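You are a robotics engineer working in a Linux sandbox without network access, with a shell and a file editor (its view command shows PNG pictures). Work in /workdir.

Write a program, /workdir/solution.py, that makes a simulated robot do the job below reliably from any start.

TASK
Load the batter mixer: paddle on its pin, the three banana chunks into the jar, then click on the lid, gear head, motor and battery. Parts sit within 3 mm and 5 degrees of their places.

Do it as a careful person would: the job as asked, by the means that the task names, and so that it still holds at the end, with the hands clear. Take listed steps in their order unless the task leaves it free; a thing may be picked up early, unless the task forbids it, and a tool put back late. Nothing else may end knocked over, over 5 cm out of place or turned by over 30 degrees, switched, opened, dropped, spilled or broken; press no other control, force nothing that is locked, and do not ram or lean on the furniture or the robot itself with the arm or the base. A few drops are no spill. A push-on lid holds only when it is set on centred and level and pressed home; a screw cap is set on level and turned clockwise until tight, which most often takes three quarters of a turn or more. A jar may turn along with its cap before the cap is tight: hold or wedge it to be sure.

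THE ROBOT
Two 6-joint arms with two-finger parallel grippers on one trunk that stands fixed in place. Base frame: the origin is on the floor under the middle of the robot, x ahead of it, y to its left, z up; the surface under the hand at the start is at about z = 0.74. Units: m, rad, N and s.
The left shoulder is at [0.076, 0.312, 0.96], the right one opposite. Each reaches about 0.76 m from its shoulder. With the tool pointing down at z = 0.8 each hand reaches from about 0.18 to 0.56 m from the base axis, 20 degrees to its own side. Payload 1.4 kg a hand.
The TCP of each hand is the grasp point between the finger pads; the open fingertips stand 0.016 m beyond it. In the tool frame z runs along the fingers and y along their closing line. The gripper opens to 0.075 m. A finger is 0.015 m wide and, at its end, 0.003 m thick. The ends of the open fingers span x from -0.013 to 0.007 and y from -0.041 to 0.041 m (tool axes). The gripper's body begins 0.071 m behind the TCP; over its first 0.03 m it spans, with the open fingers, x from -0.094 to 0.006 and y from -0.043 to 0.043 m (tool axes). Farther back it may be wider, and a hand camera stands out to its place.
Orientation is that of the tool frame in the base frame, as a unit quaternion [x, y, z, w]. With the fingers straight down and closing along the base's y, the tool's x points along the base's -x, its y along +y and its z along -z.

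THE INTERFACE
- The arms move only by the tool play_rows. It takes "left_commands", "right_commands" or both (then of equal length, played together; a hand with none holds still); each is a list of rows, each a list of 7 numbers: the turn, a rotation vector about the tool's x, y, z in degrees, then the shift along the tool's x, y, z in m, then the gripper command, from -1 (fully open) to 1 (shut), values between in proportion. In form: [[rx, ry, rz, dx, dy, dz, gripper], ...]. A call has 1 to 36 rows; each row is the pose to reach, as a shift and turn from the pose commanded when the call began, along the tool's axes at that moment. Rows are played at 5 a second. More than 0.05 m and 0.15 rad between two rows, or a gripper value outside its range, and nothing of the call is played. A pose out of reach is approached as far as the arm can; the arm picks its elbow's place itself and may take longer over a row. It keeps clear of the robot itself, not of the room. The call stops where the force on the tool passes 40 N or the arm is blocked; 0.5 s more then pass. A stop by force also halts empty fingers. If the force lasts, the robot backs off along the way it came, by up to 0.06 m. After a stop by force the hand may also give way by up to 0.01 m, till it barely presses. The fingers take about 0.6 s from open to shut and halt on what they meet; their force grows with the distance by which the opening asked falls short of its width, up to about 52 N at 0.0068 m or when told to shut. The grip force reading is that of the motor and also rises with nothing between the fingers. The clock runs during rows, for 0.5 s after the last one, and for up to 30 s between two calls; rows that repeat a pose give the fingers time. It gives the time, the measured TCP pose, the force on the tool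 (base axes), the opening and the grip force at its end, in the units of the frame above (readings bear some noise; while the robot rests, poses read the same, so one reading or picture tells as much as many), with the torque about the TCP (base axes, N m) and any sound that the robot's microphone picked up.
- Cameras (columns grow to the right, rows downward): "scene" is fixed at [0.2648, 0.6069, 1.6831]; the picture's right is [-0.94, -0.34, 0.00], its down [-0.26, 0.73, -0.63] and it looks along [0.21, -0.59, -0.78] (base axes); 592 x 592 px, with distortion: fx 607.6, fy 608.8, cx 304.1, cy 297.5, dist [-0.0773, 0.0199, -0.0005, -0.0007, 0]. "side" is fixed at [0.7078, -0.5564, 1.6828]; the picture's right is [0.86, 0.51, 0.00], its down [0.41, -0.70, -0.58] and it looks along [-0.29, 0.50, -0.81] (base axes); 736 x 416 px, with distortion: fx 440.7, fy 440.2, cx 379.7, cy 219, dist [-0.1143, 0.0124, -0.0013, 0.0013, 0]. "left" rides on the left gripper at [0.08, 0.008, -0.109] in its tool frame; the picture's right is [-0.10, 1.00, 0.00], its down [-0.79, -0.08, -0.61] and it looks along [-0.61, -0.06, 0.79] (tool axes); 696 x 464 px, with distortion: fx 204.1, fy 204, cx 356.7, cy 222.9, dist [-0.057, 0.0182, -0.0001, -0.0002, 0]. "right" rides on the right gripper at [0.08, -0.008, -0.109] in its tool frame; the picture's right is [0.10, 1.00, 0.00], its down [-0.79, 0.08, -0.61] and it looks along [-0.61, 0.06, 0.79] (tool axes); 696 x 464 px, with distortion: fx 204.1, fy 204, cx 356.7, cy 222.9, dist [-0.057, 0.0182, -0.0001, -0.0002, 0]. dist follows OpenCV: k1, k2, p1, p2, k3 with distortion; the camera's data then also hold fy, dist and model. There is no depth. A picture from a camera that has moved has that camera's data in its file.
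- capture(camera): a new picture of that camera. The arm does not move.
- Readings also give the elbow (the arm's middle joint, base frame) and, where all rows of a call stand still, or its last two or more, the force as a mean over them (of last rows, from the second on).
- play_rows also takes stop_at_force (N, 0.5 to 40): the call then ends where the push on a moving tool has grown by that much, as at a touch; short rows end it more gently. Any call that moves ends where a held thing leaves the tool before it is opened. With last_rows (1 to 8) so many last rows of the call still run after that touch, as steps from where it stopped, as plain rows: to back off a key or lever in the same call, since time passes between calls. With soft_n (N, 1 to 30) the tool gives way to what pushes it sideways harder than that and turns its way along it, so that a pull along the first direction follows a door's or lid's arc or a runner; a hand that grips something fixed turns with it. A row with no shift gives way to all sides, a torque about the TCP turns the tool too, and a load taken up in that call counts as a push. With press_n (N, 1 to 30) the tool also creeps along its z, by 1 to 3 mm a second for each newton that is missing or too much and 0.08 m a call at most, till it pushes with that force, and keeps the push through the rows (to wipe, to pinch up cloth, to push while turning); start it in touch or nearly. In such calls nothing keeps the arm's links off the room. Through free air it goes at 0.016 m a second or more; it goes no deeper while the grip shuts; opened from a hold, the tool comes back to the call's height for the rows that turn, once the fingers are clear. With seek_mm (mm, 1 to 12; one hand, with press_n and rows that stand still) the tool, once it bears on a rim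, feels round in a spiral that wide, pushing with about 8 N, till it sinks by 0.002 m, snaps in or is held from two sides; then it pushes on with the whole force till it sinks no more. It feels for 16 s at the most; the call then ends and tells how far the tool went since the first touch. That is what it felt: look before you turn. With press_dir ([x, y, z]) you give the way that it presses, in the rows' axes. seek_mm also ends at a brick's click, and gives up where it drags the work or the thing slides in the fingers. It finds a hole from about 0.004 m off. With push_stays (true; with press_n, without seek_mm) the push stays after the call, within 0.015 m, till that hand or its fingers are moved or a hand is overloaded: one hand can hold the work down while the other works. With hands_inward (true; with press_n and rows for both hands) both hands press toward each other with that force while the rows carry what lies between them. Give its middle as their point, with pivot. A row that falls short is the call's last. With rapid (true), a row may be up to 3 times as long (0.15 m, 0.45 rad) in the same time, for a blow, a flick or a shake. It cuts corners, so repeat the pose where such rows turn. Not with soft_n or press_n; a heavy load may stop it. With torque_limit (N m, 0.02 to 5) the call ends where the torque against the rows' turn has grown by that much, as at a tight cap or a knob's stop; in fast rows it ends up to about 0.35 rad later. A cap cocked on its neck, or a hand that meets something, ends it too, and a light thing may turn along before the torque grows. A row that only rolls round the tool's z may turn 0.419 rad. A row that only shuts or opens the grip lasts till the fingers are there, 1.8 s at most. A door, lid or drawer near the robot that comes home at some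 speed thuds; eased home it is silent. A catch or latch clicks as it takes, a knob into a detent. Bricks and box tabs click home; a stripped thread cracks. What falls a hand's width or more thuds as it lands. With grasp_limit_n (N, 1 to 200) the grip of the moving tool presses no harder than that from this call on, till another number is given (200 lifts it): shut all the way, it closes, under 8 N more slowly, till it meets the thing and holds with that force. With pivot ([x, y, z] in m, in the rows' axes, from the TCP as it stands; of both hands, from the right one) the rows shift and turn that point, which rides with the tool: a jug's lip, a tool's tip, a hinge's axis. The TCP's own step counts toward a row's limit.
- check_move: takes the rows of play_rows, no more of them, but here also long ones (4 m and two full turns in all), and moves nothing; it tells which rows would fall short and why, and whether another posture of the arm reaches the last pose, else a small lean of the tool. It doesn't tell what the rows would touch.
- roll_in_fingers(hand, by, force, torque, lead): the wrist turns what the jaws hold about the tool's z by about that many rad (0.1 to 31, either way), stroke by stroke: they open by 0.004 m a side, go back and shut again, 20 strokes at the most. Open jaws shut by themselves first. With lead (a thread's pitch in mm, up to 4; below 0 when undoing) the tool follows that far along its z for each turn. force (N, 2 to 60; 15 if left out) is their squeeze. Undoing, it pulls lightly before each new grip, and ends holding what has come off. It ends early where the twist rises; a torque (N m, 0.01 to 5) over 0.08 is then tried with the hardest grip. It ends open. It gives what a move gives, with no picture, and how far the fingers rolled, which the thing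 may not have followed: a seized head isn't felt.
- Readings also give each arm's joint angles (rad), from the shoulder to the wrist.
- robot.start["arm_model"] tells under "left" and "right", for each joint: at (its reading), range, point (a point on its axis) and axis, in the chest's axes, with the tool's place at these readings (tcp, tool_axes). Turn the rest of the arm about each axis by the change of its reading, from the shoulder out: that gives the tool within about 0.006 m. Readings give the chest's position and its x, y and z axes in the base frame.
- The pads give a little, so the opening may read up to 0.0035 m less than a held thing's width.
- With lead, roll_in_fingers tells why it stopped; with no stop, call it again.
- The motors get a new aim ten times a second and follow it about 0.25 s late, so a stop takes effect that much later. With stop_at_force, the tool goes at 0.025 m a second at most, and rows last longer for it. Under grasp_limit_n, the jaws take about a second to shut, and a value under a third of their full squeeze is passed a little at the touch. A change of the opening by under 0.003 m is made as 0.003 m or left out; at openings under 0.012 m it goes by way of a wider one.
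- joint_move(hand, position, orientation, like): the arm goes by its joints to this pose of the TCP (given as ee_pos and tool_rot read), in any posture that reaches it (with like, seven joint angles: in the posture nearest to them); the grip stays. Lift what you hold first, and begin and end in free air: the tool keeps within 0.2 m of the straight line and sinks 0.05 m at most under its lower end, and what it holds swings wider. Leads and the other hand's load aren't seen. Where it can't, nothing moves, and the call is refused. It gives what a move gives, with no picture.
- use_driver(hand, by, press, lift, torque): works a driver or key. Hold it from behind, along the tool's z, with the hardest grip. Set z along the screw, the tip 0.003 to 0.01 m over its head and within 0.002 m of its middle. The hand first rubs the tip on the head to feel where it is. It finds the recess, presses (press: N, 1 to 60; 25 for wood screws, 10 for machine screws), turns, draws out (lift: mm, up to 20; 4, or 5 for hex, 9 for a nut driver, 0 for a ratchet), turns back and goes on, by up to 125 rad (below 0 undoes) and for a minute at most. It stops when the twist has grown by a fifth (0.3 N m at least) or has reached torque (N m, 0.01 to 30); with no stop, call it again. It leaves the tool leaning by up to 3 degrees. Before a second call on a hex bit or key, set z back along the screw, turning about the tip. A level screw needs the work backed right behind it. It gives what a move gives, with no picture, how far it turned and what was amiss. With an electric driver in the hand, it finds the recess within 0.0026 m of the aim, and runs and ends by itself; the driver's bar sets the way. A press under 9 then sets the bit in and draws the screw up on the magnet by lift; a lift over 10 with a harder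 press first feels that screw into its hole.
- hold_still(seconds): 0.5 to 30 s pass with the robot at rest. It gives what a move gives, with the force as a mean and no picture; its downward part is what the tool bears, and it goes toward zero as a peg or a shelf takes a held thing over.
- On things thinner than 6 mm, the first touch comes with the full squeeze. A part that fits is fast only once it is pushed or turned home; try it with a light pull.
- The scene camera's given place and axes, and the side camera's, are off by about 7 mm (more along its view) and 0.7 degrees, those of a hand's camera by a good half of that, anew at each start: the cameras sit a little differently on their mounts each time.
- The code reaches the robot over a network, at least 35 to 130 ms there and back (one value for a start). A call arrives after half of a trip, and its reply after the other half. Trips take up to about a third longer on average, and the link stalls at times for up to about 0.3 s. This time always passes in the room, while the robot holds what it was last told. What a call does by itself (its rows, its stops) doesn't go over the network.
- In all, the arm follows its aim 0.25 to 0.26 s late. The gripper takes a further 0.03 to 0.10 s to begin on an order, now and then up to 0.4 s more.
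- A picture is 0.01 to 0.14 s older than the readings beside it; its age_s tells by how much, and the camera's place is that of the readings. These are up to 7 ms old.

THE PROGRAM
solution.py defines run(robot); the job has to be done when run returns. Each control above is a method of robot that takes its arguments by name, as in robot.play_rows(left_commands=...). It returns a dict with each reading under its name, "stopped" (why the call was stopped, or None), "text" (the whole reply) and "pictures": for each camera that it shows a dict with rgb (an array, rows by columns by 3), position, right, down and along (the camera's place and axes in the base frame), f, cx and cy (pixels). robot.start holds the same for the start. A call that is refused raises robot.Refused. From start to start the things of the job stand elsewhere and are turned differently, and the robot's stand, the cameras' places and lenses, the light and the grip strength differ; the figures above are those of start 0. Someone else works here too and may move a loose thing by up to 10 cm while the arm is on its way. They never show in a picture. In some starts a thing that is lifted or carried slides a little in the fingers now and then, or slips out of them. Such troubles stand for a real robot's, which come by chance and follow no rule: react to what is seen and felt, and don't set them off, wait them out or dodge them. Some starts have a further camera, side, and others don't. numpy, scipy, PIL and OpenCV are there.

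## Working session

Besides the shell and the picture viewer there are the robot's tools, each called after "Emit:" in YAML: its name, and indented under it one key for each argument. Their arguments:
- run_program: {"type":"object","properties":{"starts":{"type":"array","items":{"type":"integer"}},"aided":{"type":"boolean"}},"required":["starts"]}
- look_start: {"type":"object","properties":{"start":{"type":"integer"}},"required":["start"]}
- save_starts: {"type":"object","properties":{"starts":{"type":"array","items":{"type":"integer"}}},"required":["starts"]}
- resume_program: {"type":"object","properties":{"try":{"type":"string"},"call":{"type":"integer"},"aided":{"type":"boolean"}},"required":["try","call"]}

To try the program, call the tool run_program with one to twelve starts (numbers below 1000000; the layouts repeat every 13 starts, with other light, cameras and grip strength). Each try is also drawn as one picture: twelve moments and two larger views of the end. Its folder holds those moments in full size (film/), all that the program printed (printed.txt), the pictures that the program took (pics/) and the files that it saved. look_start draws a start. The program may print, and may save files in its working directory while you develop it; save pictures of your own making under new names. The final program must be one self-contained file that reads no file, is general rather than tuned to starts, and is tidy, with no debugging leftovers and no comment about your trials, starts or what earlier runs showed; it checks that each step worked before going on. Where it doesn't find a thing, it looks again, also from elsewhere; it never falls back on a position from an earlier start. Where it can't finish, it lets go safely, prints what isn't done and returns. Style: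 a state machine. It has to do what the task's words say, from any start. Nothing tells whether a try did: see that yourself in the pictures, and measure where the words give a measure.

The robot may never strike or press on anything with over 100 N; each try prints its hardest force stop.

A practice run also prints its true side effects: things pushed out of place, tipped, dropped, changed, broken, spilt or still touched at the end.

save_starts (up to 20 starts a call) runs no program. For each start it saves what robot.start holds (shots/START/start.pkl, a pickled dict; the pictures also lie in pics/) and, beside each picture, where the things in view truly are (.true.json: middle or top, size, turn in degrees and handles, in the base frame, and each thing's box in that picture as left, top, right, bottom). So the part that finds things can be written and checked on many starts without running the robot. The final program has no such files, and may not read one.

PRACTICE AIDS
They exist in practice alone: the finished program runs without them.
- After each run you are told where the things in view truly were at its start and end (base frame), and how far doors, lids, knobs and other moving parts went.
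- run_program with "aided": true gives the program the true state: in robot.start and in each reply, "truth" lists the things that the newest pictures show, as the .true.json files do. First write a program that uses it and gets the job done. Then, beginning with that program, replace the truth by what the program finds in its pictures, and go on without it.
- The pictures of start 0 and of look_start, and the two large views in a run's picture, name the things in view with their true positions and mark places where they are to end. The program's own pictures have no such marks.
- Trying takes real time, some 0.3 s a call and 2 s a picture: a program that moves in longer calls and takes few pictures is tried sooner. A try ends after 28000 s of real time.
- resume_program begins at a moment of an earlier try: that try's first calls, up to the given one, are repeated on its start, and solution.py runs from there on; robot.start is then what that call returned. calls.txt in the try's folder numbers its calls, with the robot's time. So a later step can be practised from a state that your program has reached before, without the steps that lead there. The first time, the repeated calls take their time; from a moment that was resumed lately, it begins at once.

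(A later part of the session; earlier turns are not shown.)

```bash
cd /workdir; cat src/p6_task.py
```

```text
# ---------------------------------------------------------------- the job

STEPS = (PADDLE, CHUNK, CHUNK, CHUNK, LID, GEAR, MOTOR, BATTERY)
SEARCH_ORDER = (JAR, LID, MOTOR, BATTERY, GEAR, SAUCER, PADDLE, CHUNK)
LOOKOUTS = ((30, 0.36, 0.96, 32), (-22, 0.36, 0.96, 30), (5, 0.45, 0.95, 25), (0, 0.27, 1.0, 0), (45, 0.27, 1.0, 5),
            (-40, 0.27, 1.0, 5))
NEAR = 0.33
PRESSES, HELD_PRESS = (6, 11, 16, 20, 24, 28, 33), 14
JAR_INSIDE = np.array([(x, y, 42 * MM) for x, y in square(46 * MM, 3 * MM) if np.hypot(x, y) < 46 * MM])
ALLOWANCES = (0, 0, 1.3, -1.3, 2.5, -2.5)
MOST_SETBACKS, MOST_APPROACHES = 8, 16


class Job:
    """A state machine: each state is a method that returns the next one, or None at the end."""

    def __init__(self, robot):
        self.body = Body(robot)
        self.scene, self.arms = self.body.scene, self.body.arms
        self.arm = self.arms["left"]
        self.steps, self.drops, self.fallen, self.phantoms = list(STEPS), [], set(), []
        self.thing = self.pick = self.origin = self.home = self.handle = None
        self.setbacks = self.approaches = self.misses = self.regrips = self.unproven = 0
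        self.jar_shifted = False

    def run(self):
        state = self.survey
        while state:
            try:
                state = state()
            except Setback as setback:
                print(f"Setback: {setback}")
                self.setbacks += 1
                state = None if state == self.give_up else self.recover if self.setbacks <= MOST_SETBACKS else self.give_up

    # ------------------------------------------------------------ getting about

    @property
    def helper(self):
        return self.arms[OTHER[self.arm.side]]

    def travel(self, arm, goal):
        if abs(goal - arm.joints).max() > 2 * DEG:
            path = Room(self.scene, arm.side, arm.width).route(arm.joints, goal)
            if path is None:
                raise Setback(f"no free way for the {arm.side} arm")
            arm.follow(path, 0.5 if arm.weight else 0.8)

    def travel_to(self, arm, T):
        goal = solve_joints(arm.side, T)
        if np.isnan(goal).any():
            raise Setback(f"out of the {arm.side} arm's reach")
        self.travel(arm, goal)

    def park(self, *arms):
        for arm in arms:
            self.travel(arm, PARKED[arm.side])

    def back_off(self):
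        self.arm.go(stand_off(self.arm.pose()), pace=0.4)

    def get_clear(self):
        """Draw the hand out of where it is: straight up with a load, else backward and up."""
        arm, T = self.arm, self.arm.pose()
        room = Room(self.scene, arm.side, arm.width)
        way = UP * 60 * MM if self.holds() else (stand_off(T) - T)[:3, 3]
        paths = [straight(arm.side, T, shifted(T, share * way)) for share in (0, 0.4, 0.7, 1, 1.4, 1.8)]
        paths = [path for path in paths if path is not None]
        if paths:
            arm.follow(max(paths, key=lambda path: min(room.slack(path[-1]), 12 * MM)), 0.2)

    # ------------------------------------------------------------ finding things

    @property
    def jar(self):
        return self.scene.one(JAR)

    def loose(self, *kinds):
        return [thing for thing in self.scene.things() if thing.parent is None and thing.kind in kinds]

    def missing(self):
        wanted = self.steps + [JAR]
        return [kind for kind in SEARCH_ORDER if len(self.scene.things(kind)) < wanted.count(kind)]

    def both_pictures(self):
        return [self.body.picture(arm.side) for arm in (self.arm, self.helper)]

    def look(self, side, but=None):
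        """Take a picture, place the camera by the things at rest in it, and follow up those that have been moved."""
        picture = self.body.picture(side)
        eye = picture.frame.pose()[:3, 3]
        for thing in self.loose(*SEARCH_ORDER):
            distance = np.linalg.norm(thing.middle() - eye)
            if thing is not but and distance < SIGHT and self.scene.refit(picture, thing) == 0 and distance < NEAR:
                self.scene.find_again([picture], thing)
        return picture

    def may_lie(self, kind):
        """A test of the places where a kind of thing is to be looked for."""
        board, saucer = self.scene.board, self.scene.one(SAUCER)

        def allowed(grid):
            free = grid[..., 0] < 0.72 if board is None else (grid - board[:2, 3]) @ board[:2, 0] < BOARD_SIZE[0] + 25 * MM
            if kind is CHUNK and saucer and kind not in self.fallen:
                free = within(saucer.middle(), 70 * MM)(grid)
            for phantom in self.phantoms:
                free = free & ~(within(phantom.middle(), 25 * MM)(grid) & (phantom.kind is kind))
            return free

        return allowed

    def dismiss(self, thing):
        """Give a sighting up, so that the thing is looked for elsewhere and in any attitude."""
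        self.scene.remove(thing)
        self.phantoms.append(thing)
        self.fallen.add(thing.kind)

    def gather(self, pictures, kinds):
        """Look in pictures for what is missing of some kinds."""
        for kind in kinds:
            while kind in self.missing() or (kind is SAUCER and CHUNK in self.missing() and not self.scene.one(SAUCER)):
                thing = self.scene.find(pictures, kind, self.may_lie(kind), kind in self.fallen)
                if thing is None:
                    break
                for picture in pictures:
                    self.scene.refit(picture, thing)

    def search(self, kinds):
        """Look from one place after another till nothing of some kinds is missing."""
        for view in (None, *LOOKOUTS):
            for side, arm in self.arms.items():
                if not set(kinds) & set(self.missing()):
                    return
                goal = PARKED[side] if view is None else lookout(side, *view)
                self.park(self.arms[OTHER[side]])
                if Room(self.scene, side, OPENING).slack(goal) > 10 * MM:
                    self.travel(arm, goal)
                    self.gather([self.look(side)], SEARCH_ORDER)

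    # ------------------------------------------------------------ checks

    def holds(self):
        return bool(self.thing) and self.thing.parent is self.arm.tool and self.arm.grips()

    def check_hold(self, picture, doubt=1.0):
        """Measure how the thing lies in the fingers, where it may have slid or swung. Returns whether it shows."""
        scene, thing, T = self.scene, self.thing, self.arm.pose()
        if not self.holds():
            raise Setback(f"the {thing.kind.name} has left the fingers")
        saved, start, fits = scene.save(), thing.local, []
        for swing, spread in ((0, doubt), (0, 4), (15, 3), (-15, 3), (30, 3), (-30, 3), (50, 4), (-50, 4)):
            thing.local = pose(ry(swing * DEG)) @ start
            scene.loosen(thing, spread * np.array([1.5, 0.3, 1.5]) * MM, spread * np.array([1, 2, 1]) * DEG, T[:3, 3], T[:3, :3])
            fits.append(((scene.refit(picture, thing, TRACKED) or 0) * (0.55 if swing else 0.85 if fits else 1), scene.save()))
            scene.restore(saved)
            if max(quality for quality, _ in fits) > (0.5 if len(fits) > 1 else 0.7):
                break
        quality, best = max(fits, key=lambda each: each[0])
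        if quality:
            scene.restore(best)
        return quality > 0

    def check_jar(self, pictures):
        """Make sure of the jar's place. Returns how far it is from where it was thought to be."""
        before = self.jar.pose()
        self.scene.loosen(self.jar, [1.5 * MM, 1.5 * MM, 0], 0)
        fits = [self.scene.refit(picture, self.jar, TRACKED) for picture in pictures]
        if max(fit or 0 for fit in fits) < JAR.enough and not self.scene.find_again(pictures, self.jar) and not any(fits):
            raise Setback("the jar is not where it was")
        return np.linalg.norm((self.jar.pose() - before)[:3, 3])

    def measure(self, doubt=0.3):
        """Both cameras measure the held thing against the jar. Returns how far the jar has moved."""
        pictures = self.both_pictures()
        seen = self.check_hold(pictures[0], doubt)
        moved, T = self.check_jar(pictures), self.arm.pose()
        self.scene.loosen(self.thing, [1.2 * MM, 0, 1.2 * MM], [0, 1.5 * DEG, 0], T[:3, 3], T[:3, :3])
        if not (self.scene.refit(pictures[1], self.thing, TRACKED) or seen):
            raise Setback(f"the {self.thing.kind.name} does not show between the fingers")
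        return moved

    def jar_contents(self, picture):
        """The brightness with which the inside of the jar shows, point by point."""
        pixels = picture.project(apply(inverse(picture.frame.pose()) @ self.jar.pose(), JAR_INSIDE))
        return np.log(picture.sample(picture.smooth, pixels[None])[0, :, :2].mean(axis=1) + 6) * picture.contains(pixels)

    def seat(self):
        return self.jar.pose() @ pose(p=UP * self.thing.kind.seat)

    def offset(self):
        """How far the thing's foot is beside and above its seat, and its tilt."""
        T = inverse(self.seat()) @ self.thing.pose()
        return np.hypot(*T[:2, 3]), T[2, 3], angle_between(T[:3, 2], UP)

    def check_seat(self, height, doubt):
        """Look for the released part at about some height over its seat. Returns whether it shows."""
        thing, pictures = self.thing, self.both_pictures()
        self.check_jar(pictures)
        thing.local = pose(turn_between(thing.local[:3, 2], UP) @ thing.local[:3, :3], apply(self.seat(), UP * height))
        self.scene.loosen(thing, [2 * MM, 2 * MM, doubt], [2 * DEG, 2 * DEG, 6 * DEG])
        return any([self.scene.refit(picture, thing, TRACKED) for picture in pictures])

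    # ------------------------------------------------------------ handling

    def tool_for(self, foot):
        """The tool pose that stands the held thing along the jar's axis, with its foot at a point."""
        T = self.thing.pose()
        return pose(turn_between(T[:3, 2], self.jar.pose()[:3, 2]) @ T[:3, :3], foot) @ inverse(self.thing.local)

    def hover(self, gap):
        """The tool pose with the held thing a gap short of entering, from which it comes to its seat level."""
        side, seat = self.arm.side, self.seat()[:3, 3]
        q = sunk(side, self.arm.line(self.tool_for(seat))[-1], seat, UP * self.thing.kind.travel)
        q[1] += gap / jacobian(side, q, seat)[2, 1]
        return forward(side, q)

    def reach_for(self, thing):
        """Bring the open fingers round a thing, looking to see that they are."""
        scene, arm = self.scene, self.arm
        for _ in range(3):
            arm.go(thing.pose() @ self.pick.grasp, tolerance=1 * MM)
            scene.loosen(thing, [1.5 * MM, 1.5 * MM, 0], 0.3 * DEG, thing.middle())
            if not scene.refit(self.body.picture(arm.side), thing, 0.9 * thing.kind.enough):
                raise Setback(f"the {thing.kind.name} is not between the fingers")
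            if np.linalg.norm((thing.pose() @ self.pick.grasp - arm.pose())[:3, 3]) < 2.5 * MM:
                break

    def close_on(self, thing):
        """Shut the fingers on a thing, which lines its axis up between them."""
        arm, width = self.arm, 2 * thing.kind.grip_radius
        if thing.kind is CHUNK:
            arm.pinch(width - 1 * MM)
        else:
            arm.set_opening(0)
        if not (arm.grips() and -7 * MM < arm.width - width < 9 * MM):
            arm.set_opening(self.pick.opening)
            raise Setback(f"the fingers missed the {thing.kind.name}")
        self.scene.attach(thing, arm.tool)
        axis = thing.local[:3, 2]
        crossing = thing.local[:3, 3] - axis * (thing.local[:3, 3] @ axis)
        if arm.width < width + 1 * MM:
            thing.local = pose(turn_between(axis, axis * [1, 0, 1]), crossing * [1, 0, 1]) @ shifted(thing.local, -crossing)

    def let_go(self, opening):
        self.arm.weight = 0
        self.scene.attach(self.thing, None)
        self.arm.set_opening(opening)

    def set_down(self):
        """Set the held thing down on a free place, or else where it was taken from."""
        arm, thing = self.arm, self.thing
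        goal = Planner(self.scene, thing).stage_pose(arm.side) if self.jar else None
        place = self.origin if goal is None else goal @ thing.local
        self.travel_to(arm, lifted(place @ inverse(thing.local), lift_height(thing.kind)))
        self.check_hold(self.look(arm.side))
        self.lower_to(place)

    def lower_to(self, place):
        """Bring the held thing gently down on a place close by, and leave it there."""
        arm, thing, T = self.arm, self.thing, self.thing.pose()
        goal = pose(turn_between(T[:3, 2], place[:3, 2]) @ T[:3, :3], place[:3, 3]) @ inverse(thing.local)
        arm.go(lifted(goal, 8 * MM), tolerance=1.5 * MM)
        down = sunk(arm.side, arm.joints, thing.middle(), -UP * 11 * MM)
        arm.glide(down, 6)
        arm.weight = 0
        arm.push(down, thing.middle(), [0.5, 0.5])
        self.let_go(OPENING)
        self.back_off()

    def next_step(self):
        self.steps.pop(0)
        self.thing = None
        self.setbacks = self.approaches = self.regrips = self.body.clicks = 0
        return self.choose

    # ------------------------------------------------------------ states

    def survey(self):
        for side, arm in self.arms.items():
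            arm.hold_here()
            arm.follow([PARKED[side]])
        pictures = [self.body.picture(side) for side in SIDES]
        for side, picture in zip(SIDES, pictures):
            self.scene.align_camera(picture, side)
        self.gather(pictures, [JAR, SAUCER])
        self.scene.find_board(pictures)
        self.gather(pictures, SEARCH_ORDER)
        self.search(SEARCH_ORDER)
        return self.choose

    def choose(self):
        if not self.steps:
            return self.finish
        kind = self.steps[0]
        if not (self.jar and self.loose(kind)):
            self.search([JAR, kind])
        if not (self.jar and self.loose(kind)):
            if self.jar and kind is CHUNK and self.unproven:
                print("A chunk that went down over the jar lies nowhere outside it.")
                self.unproven -= 1
                return self.next_step()
            self.fallen.add(kind)
            self.phantoms = []
            raise Setback(f"no {kind.name if self.jar else 'jar'} in sight")
        self.thing = min(self.loose(kind), key=lambda thing: thing.middle()[0])
        return self.approach

    def approach(self):
        scene, thing, kind = self.scene, self.thing, self.thing.kind
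        self.approaches += 1
        self.pick = Planner(scene, thing).pick()
        if self.handle and not self.jar_shifted and (self.pick is None or self.pick.cost > CRAMPED):
            return self.make_room
        if self.pick is None or self.approaches > MOST_APPROACHES:
            self.dismiss(thing)
            raise Setback(f"no way to take up the {kind.name}")
        self.arm, planned, middle = self.arms[self.pick.side], thing.pose(), thing.middle()
        self.park(self.helper)
        self.arm.set_opening(self.pick.opening)
        self.travel_to(self.arm, stand_off(planned @ self.pick.grasp))
        self.thing = scene.find_again([self.look(self.arm.side, thing)], thing, kind in self.fallen)
        if self.thing is None:
            self.dismiss(thing)
            raise Setback(f"the {kind.name} is not where it was")
        if np.linalg.norm(self.thing.middle() - middle) > 12 * MM or angle_between(self.thing.pose()[:3, 2], planned[:3, 2]) > 12 * DEG:
            return self.approach
        pick = Planner(scene, self.thing).pick(self.arm.side, planned @ self.pick.grasp)
        if pick is None or pick.cost > self.pick.cost + 1:
            return self.approach
        self.pick = pick
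        return self.grasp

    def make_room(self):
        """Shift the mixer a little by its topmost part, where it bars the way to the next one."""
        shift = jar_shift(self.scene, self.thing, CRAMPED)
        if shift is None:
            self.handle = None
            return self.approach
        self.pick, self.arm = self.handle, self.arms[self.handle.side]
        self.park(self.helper)
        self.arm.set_opening(OPENING)
        self.travel_to(self.arm, stand_off(self.jar.pose() @ self.pick.grasp))
        self.check_jar([self.look(self.arm.side)])
        self.thing = self.jar
        self.reach_for(self.jar)
        place, self.jar_shifted = shifted(self.jar.pose(), shift), True
        self.close_on(self.jar)
        self.arm.weight = JAR.weight
        self.arm.go(lifted(self.arm.pose(), 10 * MM))
        self.lower_to(place)
        self.check_jar([self.body.picture(self.arm.side)])
        return self.choose

    def grasp(self):
        scene, arm, thing, kind = self.scene, self.arm, self.thing, self.thing.kind
        self.reach_for(thing)
        self.origin = thing.pose()
        if kind is PADDLE and self.origin[2, 2] > 0.9 and not scene.one(PEG):
            scene.add(Thing(PEG, self.origin))
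        self.close_on(thing)
        arm.weight = kind.weight
        arm.go(lifted(arm.pose(), lift_height(kind)))
        self.check_hold(self.body.picture(arm.side))
        return self.carry

    def carry(self):
        if self.thing.kind is CHUNK:
            return self.drop
        goal = None if self.pick.staged else Planner(self.scene, self.thing).seat_pose(self.arm.side)
        if goal is None:
            return self.stage
        self.travel_to(self.arm, lifted(goal, clear_height(self.thing.kind)))
        return self.align

    def stage(self):
        self.set_down()
        self.fallen.add(self.thing.kind)
        return self.approach

    def drop(self):
        scene, arm, chunk = self.scene, self.arm, self.thing
        goal = drop_pose(scene, arm.side, chunk, self.drops)
        if goal is None:
            return self.stage
        place = inverse(self.jar.pose()) @ goal @ chunk.local
        self.travel_to(arm, lifted(goal, 65 * MM))
        pictures = self.both_pictures()
        self.check_hold(pictures[0])
        if self.check_jar(pictures) > 10 * MM:
            return self.drop
        before, goal = self.jar_contents(pictures[1]), self.jar.pose() @ place @ inverse(chunk.local)
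        arm.go(lifted(goal, 35 * MM), tolerance=1.5 * MM)
        arm.go(goal, tolerance=1.5 * MM)
        if not self.holds():
            raise Setback("the chunk has left the fingers")
        self.drops.append(apply(inverse(self.jar.pose()), chunk.middle()))
        self.let_go(2 * CHUNK.grip_radius + 8 * MM)
        scene.remove(chunk)
        arm.go(lifted(goal, 65 * MM))
        change = self.jar_contents(self.body.picture(self.helper.side)) - before
        if np.mean(abs(change - np.median(change)) > 0.1) > 0.05:
            return self.next_step()
        self.fallen.add(CHUNK)
        self.unproven += 1
        return self.choose

    def align(self):
        scene, arm, kind = self.scene, self.arm, self.thing.kind
        pictures = self.both_pictures()
        self.check_hold(pictures[0])
        if self.check_jar(pictures) > 15 * MM or self.offset()[2] > 12 * DEG:
            self.park(self.helper)
            return self.carry
        entry = apply(self.seat(), UP * kind.travel)
        postures = [arm.line(self.tool_for(foot))[-1] for foot in (entry, self.seat()[:3, 3])] + [arm.joints]
        view = vantage(scene, self.helper.side, entry, postures, entry - pictures[0].frame.pose()[:3, 3],
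                       26 if kind is PADDLE else 14)
        if view is not None:
            self.helper.set_opening(OPENING)
            self.travel(self.helper, view)
        foot = apply(self.seat(), UP * (clear_height(kind) - 5 * MM))
        arm.go(self.tool_for(foot), foot, 1.5 * MM)
        self.misses = 0
        return self.aim

    def aim(self):
        """Hold the thing just over its seat; after a miss, a little nearer or farther than it looks right."""
        arm = self.arm
        allowance = rz(bearing(arm.side, self.jar.middle()))[:, 0] * ALLOWANCES[self.misses] * MM
        for attempt in range(8):
            goal = shifted(self.hover(HOVER + (3 * MM if attempt == 0 else 0)), allowance)
            wanted, T = goal @ self.thing.local, self.thing.pose()
            way_down, miss = jacobian(arm.side, arm.joints, T[:3, 3])[:3, 1], (T - wanted)[:3, 3]
            miss -= way_down * miss[2] / way_down[2]
            if attempt > 1 and np.linalg.norm(miss) < 0.8 * MM and angle_between(T[:3, 2], wanted[:3, 2]) < 1.5 * DEG:
                break
            arm.go(goal, wanted[:3, 3], 0.5 * MM if attempt else 1 * MM)
            if self.measure() > 15 * MM:
                raise Setback("the jar has been moved")
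        return self.insert

    def insert(self):
        arm, kind = self.arm, self.thing.kind
        self.body.clicks, height, halts = 0, self.offset()[1], 0
        for _ in range(9):
            if height < kind.travel - 3 * MM or halts == 3:
                break
            arm.nudge(np.eye(6)[1] * 0.55 * DEG)
            before, height = height, self.offset()[1]
            halts = halts + 1 if before - height < 0.5 * MM and height < kind.travel + 2 * MM else 0
        if height > kind.travel - 2 * MM and kind is not BATTERY:
            self.misses += 1
            if self.misses == len(ALLOWANCES):
                raise Setback(f"the {kind.name} does not find its way in")
            arm.glide(arm.joints - np.eye(6)[1] * 0.8 * DEG, 3)
            return self.aim
        self.home = sunk(arm.side, arm.joints, self.thing.pose()[:3, 3], -UP * height)
        arm.glide(self.home, 2 + int(abs(height) / (2.5 * MM)))
        arm.push(self.home, self.seat()[:3, 3], [1, 1])
        self.measure()
        aside, height, _ = self.offset()
        if aside > (2.3 * MM if height > kind.travel - 3 * MM else 4 * MM):
            raise Setback(f"the {kind.name} did not go in")
        return self.press

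    def press(self):
        arm, kind, point = self.arm, self.thing.kind, self.seat()[:3, 3]
        for force in (3,) if kind is PADDLE else PRESSES:
            arm.push(self.home, point, [force - 2, force, force, force, min(force, HELD_PRESS), min(force, HELD_PRESS)])
            if self.body.clicks:
                break
        arm.weight = 0
        arm.push(self.home, point, min(force, HELD_PRESS) * np.array([0.7, 0.4, 0.2, 0.1, 0.04, 0.04]))
        if self.body.clicks:
            return self.release
        self.measure(1)
        if kind is PADDLE and self.offset()[1] < kind.travel / 2:
            return self.release
        if kind is not PADDLE and self.regrips < 2 and self.offset()[1] < kind.travel:
            return self.regrip
        arm.weight, self.regrips = kind.weight, 0
        raise Setback(f"the {kind.name} did not go home")

    def regrip(self):
        """Let a part that has not clicked, or has slipped, settle on its seat, and take hold of it anew."""
        thing, kind, grasp = self.thing, self.thing.kind, inverse(self.thing.local)
        self.regrips += 1
        self.let_go(kind.opening)
        if not self.check_seat(0 if kind is PADDLE else kind.travel / 2, 4 * MM):
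            self.scene.remove(thing)
            self.fallen.add(kind)
            raise Setback(f"the {kind.name} does not lie on its seat")
        T = thing.pose()
        self.arm.go(pose(turn_between(T[:3, 2], UP) @ T[:3, :3], T[:3, 3]) @ grasp, tolerance=0.7 * MM)
        self.close_on(thing)
        self.measure(1)
        self.misses = 0
        return self.insert

    def release(self):
        if self.body.clicks:
            self.handle = self.pick._replace(grasp=inverse(self.jar.pose()) @ self.tool_for(self.seat()[:3, 3]))
        self.let_go(self.thing.kind.opening)
        self.back_off()
        return self.inspect

    def inspect(self):
        """A part is home if it has clicked, or if it has no catch and shows in its place."""
        thing, seen = self.thing, self.check_seat(0, 2 * MM)
        if not (self.body.clicks or (seen and np.hypot(*self.offset()[:2]) < 6 * MM)):
            raise Setback(f"the {thing.kind.name} does not sit in its place")
        self.scene.join(thing)
        self.next_step()
        self.park(self.helper, self.arm)
        return self.choose

    def recover(self):
        """Get clear of whatever went wrong, and look everything over again."""
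        scene, arm, thing = self.scene, self.arm, self.thing
        if scene.board is None:
            return self.survey
        known = thing in scene.things()
        aside = self.offset()[0] if known and self.jar and thing is not self.jar else np.inf
        clicked = self.body.clicks and aside < 6 * MM
        if known and thing.parent is arm.tool:
            if clicked or thing is self.jar:
                self.let_go(OPENING)
            elif not self.holds():
                if aside < 12 * MM and thing.kind is not CHUNK:
                    return self.regrip
                self.unproven += thing.kind is CHUNK and aside < JAR.shape.radius + 30 * MM
                self.fallen.add(thing.kind)
                scene.remove(thing)
                arm.weight = 0
        self.get_clear()
        self.park(self.helper, arm)
        if clicked:
            return self.inspect
        pictures = self.both_pictures()
        for each in self.loose(*SEARCH_ORDER):
            fits = [scene.refit(picture, each) for picture in pictures
                    if np.linalg.norm(each.middle() - picture.frame.pose()[:3, 3]) < SIGHT]
            if 0 in fits and not any(fits) and not scene.find_again(pictures, each):
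                scene.remove(each)
        self.gather(pictures, SEARCH_ORDER)
        self.search(SEARCH_ORDER)
        if not self.holds():
            return self.choose
        self.check_hold(self.body.picture(arm.side))
        return self.stage if self.setbacks % 3 == 0 or not self.jar else self.carry

    def finish(self):
        self.park(self.helper, self.arm)
        self.check_jar(self.both_pictures())
        print("The mixer is loaded and put together.")

    def give_up(self):
        print("Not done: " + (", ".join(kind.name for kind in self.steps) or "the last look at the mixer"))
        self.get_clear()
        if self.holds():
            self.set_down()
        self.park(self.helper, self.arm)


def run(robot):
    Job(robot).run()
```

```bash
cd /workdir; cat src/p4_motion.py; sed -n 150,215p runs/034_start24/log.txt | cut -c1-220
```

```text
# ---------------------------------------------------------------- moving the soft arms

STIFFNESS = np.array([80, 80, 80, 10, 10, 10.0])
FLEX = 0.0007
GENTLE_SQUEEZE = 2.0
STEP_SHIFT, STEP_TURN, MOST_ROWS = 0.04, 0.13, 36


class Setback(Exception):
    """A step did not go as it should have."""


def read_joints(reply, side):
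    """Joint readings, refined with the more finely given position of the tool."""
    q = np.array(reply[side + "_joint angles"], float)[[0, 1, 3, 4, 5, 6]]
    place = forward(side, q)[:3, 3]
    J = jacobian(side, q, place)[:3]
    return q + J.T @ np.linalg.solve(J @ J.T + 0.04 * np.eye(3), np.array(reply[side + "_ee_pos"]) - place)


def steps_between(side, a, b):
    """How many rows the way from one set of joint angles to another takes."""
    change = inverse(forward(side, a)) @ forward(side, b)
    return max(np.linalg.norm(change[:3, 3]) / STEP_SHIFT, np.linalg.norm(turn_vector(change[:3, :3])) / STEP_TURN,
               abs(b - a).max() / STEP_TURN)


class Body:
    """The robot with its two arms, and the scene that its readings and pictures keep up to date."""

    def __init__(self, robot):
        self.robot = robot
        self.scene = Scene({side: read_joints(robot.start, side) for side in SIDES})
        self.arms = {side: Arm(self, side) for side in SIDES}
        self.clicks = 0

    def call(self, control, **arguments):
        try:
            reply = getattr(self.robot, control)(**arguments)
        except self.robot.Refused as refusal:
            self.forget_aims()
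            raise Setback(f"{control} was refused: {refusal}")
        for side in SIDES:
            self.scene.move(side, read_joints(reply, side), reply[side + "_grip_width"])
            self.arms[side].squeeze = reply[side + "_grip_force"]
        self.clicks += bool(re.search("heard:.*(snap|click)", reply["text"]))
        return reply

    def forget_aims(self):
        """After any stop, both arms are commanded to stay wherever they were then."""
        for arm in self.arms.values():
            arm.aim = None

    def picture(self, side):
        return Picture(self.robot.capture(camera=side)["pictures"][side], self.scene.cameras[side])


class Arm:
    """One arm. Goals are true joint angles; aims lead them by what friction and load take away."""

    def __init__(self, body, side):
        self.body, self.side, self.tool = body, side, body.scene.tools[side]
        self.aim, self.grip, self.weight, self.squeeze = None, -1.0, 0.0, 0.0
        self.friction = np.array([[0.4, 1.05, 0.9, 0.8, 0.5, 0.5], [0.4, 1.45, 1.0, 0.8, 0.5, 0.5]]) * DEG

    @property
    def joints(self):
        return self.tool.true_joints()

    @property
    def width(self):
        return self.body.scene.widths[self.side]

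    def pose(self):
        return self.tool.pose()

    def hold_here(self):
        """Make the commanded pose known by commanding the one that is read."""
        aim = self.tool.joints.copy()
        T = forward(self.side, aim)
        self.body.call("joint_move", hand=self.side, position=T[:3, 3].tolist(),
                       orientation=Rotation.from_matrix(T[:3, :3]).as_quat().tolist())
        self.aim = aim

    def grips(self):
        return self.squeeze > 0.5 and self.width > 5 * MM

    def play(self, aims):
        if self.aim is None:
            self.hold_here()
        rows = [self.aim]
        for aim in np.clip(aims, JOINT_LOW + 0.01, JOINT_HIGH - 0.01):
            rows += list(np.linspace(rows[-1], aim, int(steps_between(self.side, rows[-1], aim)) + 2)[1:])
        for first in range(1, len(rows), MOST_ROWS):
            batch, start = rows[first:first + MOST_ROWS], inverse(forward(self.side, self.aim))
            changes = [start @ forward(self.side, aim) for aim in batch]
            commands = [[*(turn_vector(T[:3, :3]) / DEG).tolist(), *T[:3, 3].tolist(), self.grip] for T in changes]
            reply = self.body.call("play_rows", **{self.side + "_commands": commands})
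            stopped, self.aim = reply["stopped"] or ("out of reach" in reply["text"] and "fell short"), batch[-1]
            if stopped:
                self.body.forget_aims()
                if "left the tool" not in stopped or not self.grips():
                    raise Setback(f"the {self.side} arm {stopped}")
                return self.play(rows[first + int(re.search(r"row (\d+)", stopped)[1]):] or rows[-1:])

    def set_opening(self, width):
        if self.aim is None:
            self.hold_here()
        self.grip = float(np.clip(1 - 2 * width / OPENING, -1, 1))
        self.play([self.aim])

    def pinch(self, width):
        """Close on a soft thing, a millimetre tighter each time, till the fingers just feel it.

        The jaws go by whole millimetres and add a long step if they end short of what is asked, so a little less is asked.
        """
        for _ in range(4):
            self.set_opening(width + 5 * MM)
            width = self.width - round((self.width - width) / MM) * MM
            self.set_opening(width + 0.4 * MM)
            if self.squeeze > GENTLE_SQUEEZE:
                break
            width -= 1 * MM

    def bend(self, q, force, point=None):
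        """How far the aims have to lead for the tool to exert a force."""
        point = forward(self.side, q)[:3, 3] if point is None else point
        return jacobian(self.side, q, point)[:3].T @ force / STIFFNESS

    def lead(self, direction):
        return np.where(direction > 0, self.friction[0], self.friction[1]) * direction

    def follow(self, path, pace=0.8):
        """Go through joint waypoints, easing in and out."""
        path = np.array([self.joints, *path])
        marks = np.cumsum([0] + [steps_between(self.side, a, b) + 1e-6 for a, b in zip(path[:-1], path[1:])])
        count = int(marks[-1] / pace) + 3
        speed = np.minimum(np.minimum(np.arange(count) + 1, count - np.arange(count)), 3)
        stations = np.cumsum(np.append(0, speed)) / speed.sum() * marks[-1]
        points = np.column_stack([np.interp(stations, marks, column) for column in path.T])
        direction, aims = np.zeros(6), []
        for before, q in zip(points[:-1], points[1:]):
            direction = np.clip(direction + (q - before) / (0.25 * DEG), -1, 1)
            aims.append(q - self.tool.local + 0.9 * self.lead(direction) + self.bend(q, UP * self.weight))
        self.play(aims + aims[-1:])
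        self.learn_friction(np.sign(direction) * (abs(path[-1] - path[-2]) > 2 * DEG))

    def settle(self, goal, point, tolerance):
        """Bring a point over its goal with the nimble wrist, moving as few of the sticky big joints as will do."""
        slant = 2 * DEG * tolerance / MM
        allowed = np.array([tolerance, tolerance, 1.2 * MM + tolerance, slant, slant, 4 * DEG])
        J = jacobian(self.side, goal, point) / allowed[:, None]
        stress, effects = np.array([4, 4, 1, 1, 1, 1]), np.linalg.norm(J, axis=0)

        def size(miss):
            return max(np.hypot(*miss[:2]), abs(miss[2]), np.hypot(*miss[3:5]), abs(miss[5]))

        for _ in range(12):
            miss = J @ (goal - self.joints)
            if size(miss) < 1:
                return
            for big in ([], [0], [2], [1], [0, 2], [0, 1], [0, 1, 2]):
                step, moving = np.zeros(6), big + [3, 4, 5]
                A = J[:, moving] * stress[:, None]
                step[moving] = np.linalg.solve(A.T @ A + np.diag(0.05 * effects[moving]) ** 2, A.T @ (miss * stress))
                if size(miss - J @ step) < 0.8:
                    break
            step *= effects * abs(step) > 0.4
            if not step.any():
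                return
            self.nudge(step)

    def nudge(self, step):
        """Move some joints a little while friction holds the others."""
        before, sign, size = self.tool.joints, np.sign(step), 0.7 * abs(step)
        rest = before + self.bend(self.joints, UP * self.weight)
        push = np.maximum((self.aim - rest) * sign + np.maximum(size, 0.12 * DEG), 0.85 * abs(self.lead(sign)) + size)
        aim = rest + np.where(sign != 0, sign * push, (self.friction[0] - self.friction[1]) / 2)
        self.play([aim, aim])
        self.learn_friction(sign * ((self.tool.joints - before) * sign > 0.2 * DEG))

    def glide(self, goal, rows):
        """Move the joints that differ from a goal evenly to it; friction holds the others, and the wrist is left yielding."""
        sign = np.sign(goal - self.joints) * (abs(goal - self.joints) > 0.1 * DEG)
        lead = np.where(sign != 0, self.lead(sign) * [1, 1, 1, 0.7, 0.7, 0.7], (self.friction[0] - self.friction[1]) / 2)
        self.play([q - self.tool.local + lead + self.bend(q, UP * self.weight) for q in np.linspace(self.joints, goal, rows)])

    def learn_friction(self, direction):
        """Take up how far the joints that have just moved trail their aims."""
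        lag = (self.aim - self.tool.joints - self.bend(self.joints, UP * self.weight)) * direction
        for joint in np.flatnonzero(direction):
            row = int(direction[joint] < 0)
            self.friction[row, joint] += 0.35 * (np.clip(lag[joint], 0.1 * DEG, 2.6 * DEG) - self.friction[row, joint])

    def line(self, T):
        """Joint waypoints along the straight way to a tool pose."""
        path = straight(self.side, self.pose(), T)
        if path is None:
            raise Setback(f"the {self.side} arm cannot reach along its way")
        return path

    def go(self, T, point=None, tolerance=None, pace=0.3):
        """Take the tool straight to a pose, and settle there if a tolerance is given."""
        path = self.line(T)
        if tolerance is None or abs(path[-1] - self.joints).max() > 0.8 * DEG:
            self.follow(path, pace)
        if tolerance is not None:
            self.settle(path[-1], T[:3, 3] if point is None else point, tolerance)

    def push(self, q, point, forces):
        """Bear down on what stops the tool at some joint angles with one force after another, by leading the aims."""
        self.play([q - self.tool.local + self.bend(q, UP * (self.weight - force), point) * (1 + FLEX * STIFFNESS)
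                   + np.eye(6)[1] * self.friction[0, 1] * min(1, force / 2) for force in forces])


def sunk(side, q, point, shift):
    """Joint angles that raise or lower a point on the tool with the shoulder and the wrist's pitch alone."""
    q, goal, place = q.copy(), point + shift, apply(inverse(forward(side, q)), point)
    for _ in range(3):
        point = apply(forward(side, q), place)
        q[[1, 3]] += np.linalg.lstsq(jacobian(side, q, point)[:3, [1, 3]], goal - point, rcond=None)[0]
    return q


def straight(side, start, end):
    """Joint waypoints between two tool poses, or None if one is out of reach."""
    shift, swing = end[:3, 3] - start[:3, 3], turn_vector(end[:3, :3] @ start[:3, :3].T)
    shares = np.linspace(0, 1, int(np.linalg.norm(shift) / 0.012) + 2)[1:]
    path = solve_joints(side, np.array([pose(turn(swing * k) @ start[:3, :3], start[:3, 3] + shift * k) for k in shares]))
    return path if ((path > JOINT_LOW) & (path < JOINT_HIGH)).all() else None
     pick left c0.0 th45 sk0 h23 staged=False q[  5.8  37.4 114.9 -17.4  86.8  -2.9]
== grasp banana chunk #115 t=178 real=331
     settle 4 calls [ 0.4 -0.1 -0.8] lag [-0.  -0.  -0.1  0.9 -1.  -0.1]
  pic34 #121 left 
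     banana chunk ok 0.83 e[17.5  0.6 -2.9] tl1/0 
     settle 2 calls [-0.4 -0.3 -1.3] lag [-0.  -0.1 -0.  -1.1 -0.1 -0.1]
  pic35 #124 left 
     banana chunk ok 0.81 e[17.5  1.2 -2.9] tl1/0 
   #126 l n1 F[ 1.1 -0.7  0.3] w26.6 g0.0  stopped in row 1 (left hand): the held thing left the tool; the commanded pose is now the measured one
  !!  the left arm stopped in row 1 (left hand): the held thing left the tool; the commanded pose is now the measured one
== recover banana chunk #126 t=190 real=345
  pic36 #130 left 
  pic37 #131 right 
     jar ok 0.60 e[8.8 1.6 9.6] tl0/0 
     banana chunk FAIL 0.46 e[16.6  0.6 -3.1] tl1/0 
     find banana chunk 0.85 e[14.1  0.7  0.2] tl1/0
== choose banana chunk #131 t=197 real=355
== approach banana chunk #131 t=197 real=355
     pick left c0.0 th40 sk-0 h23 staged=False q[  7.3  37.7 110.   -7.8  93.    5.8]
  pic38 #134 left 
     jar ok 0.47 e[ 7.  -2.   9.6] tl0/0 
     find banana chunk None
     find banana chunk None
  !!  the banana chunk is not where it was
== recover banana chunk #134 t=202 real=363
  pic39 #137 left 
  pic40 #138 right 
     jar ok 0.61 e[ 7.  -2.1  9.6] tl0/0 
     find banana chunk 0.52 e[13.1  2.5 -0.1] tl180/0
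== choose banana chunk #138 t=206 real=374
== approach banana chunk #138 t=206 real=374
     pick left c3.0 th140 sk0 h6 staged=False q[-11.3  66.1  65.8  65.4  53.2  63.1]
  pic41 #141 left 
     find banana chunk 0.63 e[11.6 -1.3  0.1] tl178/0
     pick left c3.0 th145 sk0 h6 staged=False q[-9.8 64.  67.5 64.3 56.8 66.2]
== grasp banana chunk #141 t=217 real=385
     settle 0 calls [-0.6  0.3 -1.5] lag [ 0.3  1.3  0.8 -1.   0.7  0.4]
  pic42 #143 left 
     banana chunk FAIL 0.42 e[11.6 -1.3  0.1] tl178/0 
  !!  the banana chunk is not between the fingers
== recover banana chunk #143 t=220 real=389
  pic43 #146 left 
  pic44 #147 right 
     jar ok 0.62 e[ 6.7 -2.1  9.6] tl0/0 
     banana chunk FAIL 0.47 e[11.6 -1.4  0.1] tl178/0 
     find banana chunk 0.53 e[14.3  2.  -0.5] tl178/0
== choose banana chunk #147 t=228 real=398
== approach banana chunk #147 t=228 real=398
     pick left c3.1 th145 sk-0 h6 staged=False q[-10.2  65.   65.6  65.5  57.   65.8]
  pic45 #150 left 
     find banana chunk 0.57 e[11.1 -0.9 -7. ] tl16/0
== approach banana chunk #150 t=236 real=407
     pick left c0.6 th20 sk-0 h28 staged=False q[ 3.6 47.5 83.7 44.9 92.2 53.6]
  pic46 #153 left 
     find banana chunk 0.54 e[15.9  3.4 -7.7] tl7/0
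     pick left c0.6 th15 sk-0 h28 staged=False q[ 5.9 49.3 79.9 46.6 97.3 44.5]
== grasp banana chunk #153 t=241 real=414
     settle 0 calls [-0.5 -0.1 -1.4] lag [ 0.5  1.2  0.6 -0.9  1.  -0.5]
  pic47 #155 left 
     banana chunk ok 0.55 e[14.8  3.3 -5.8] tl6/0 
   #161 l n1 F[0.4 0.6 0.5] w24.1 g7.7  stopped in row 1 (left hand): the held thing left the tool; the commanded pose is now the measured one
  pic48 #165 left 
     hold q0.52 slid 6.2mm 7.6deg w24.1 
== carry banana chunk #165 t=257 real=440
== drop banana chunk #165 t=257 real=440
  pic49 #167 left 
```

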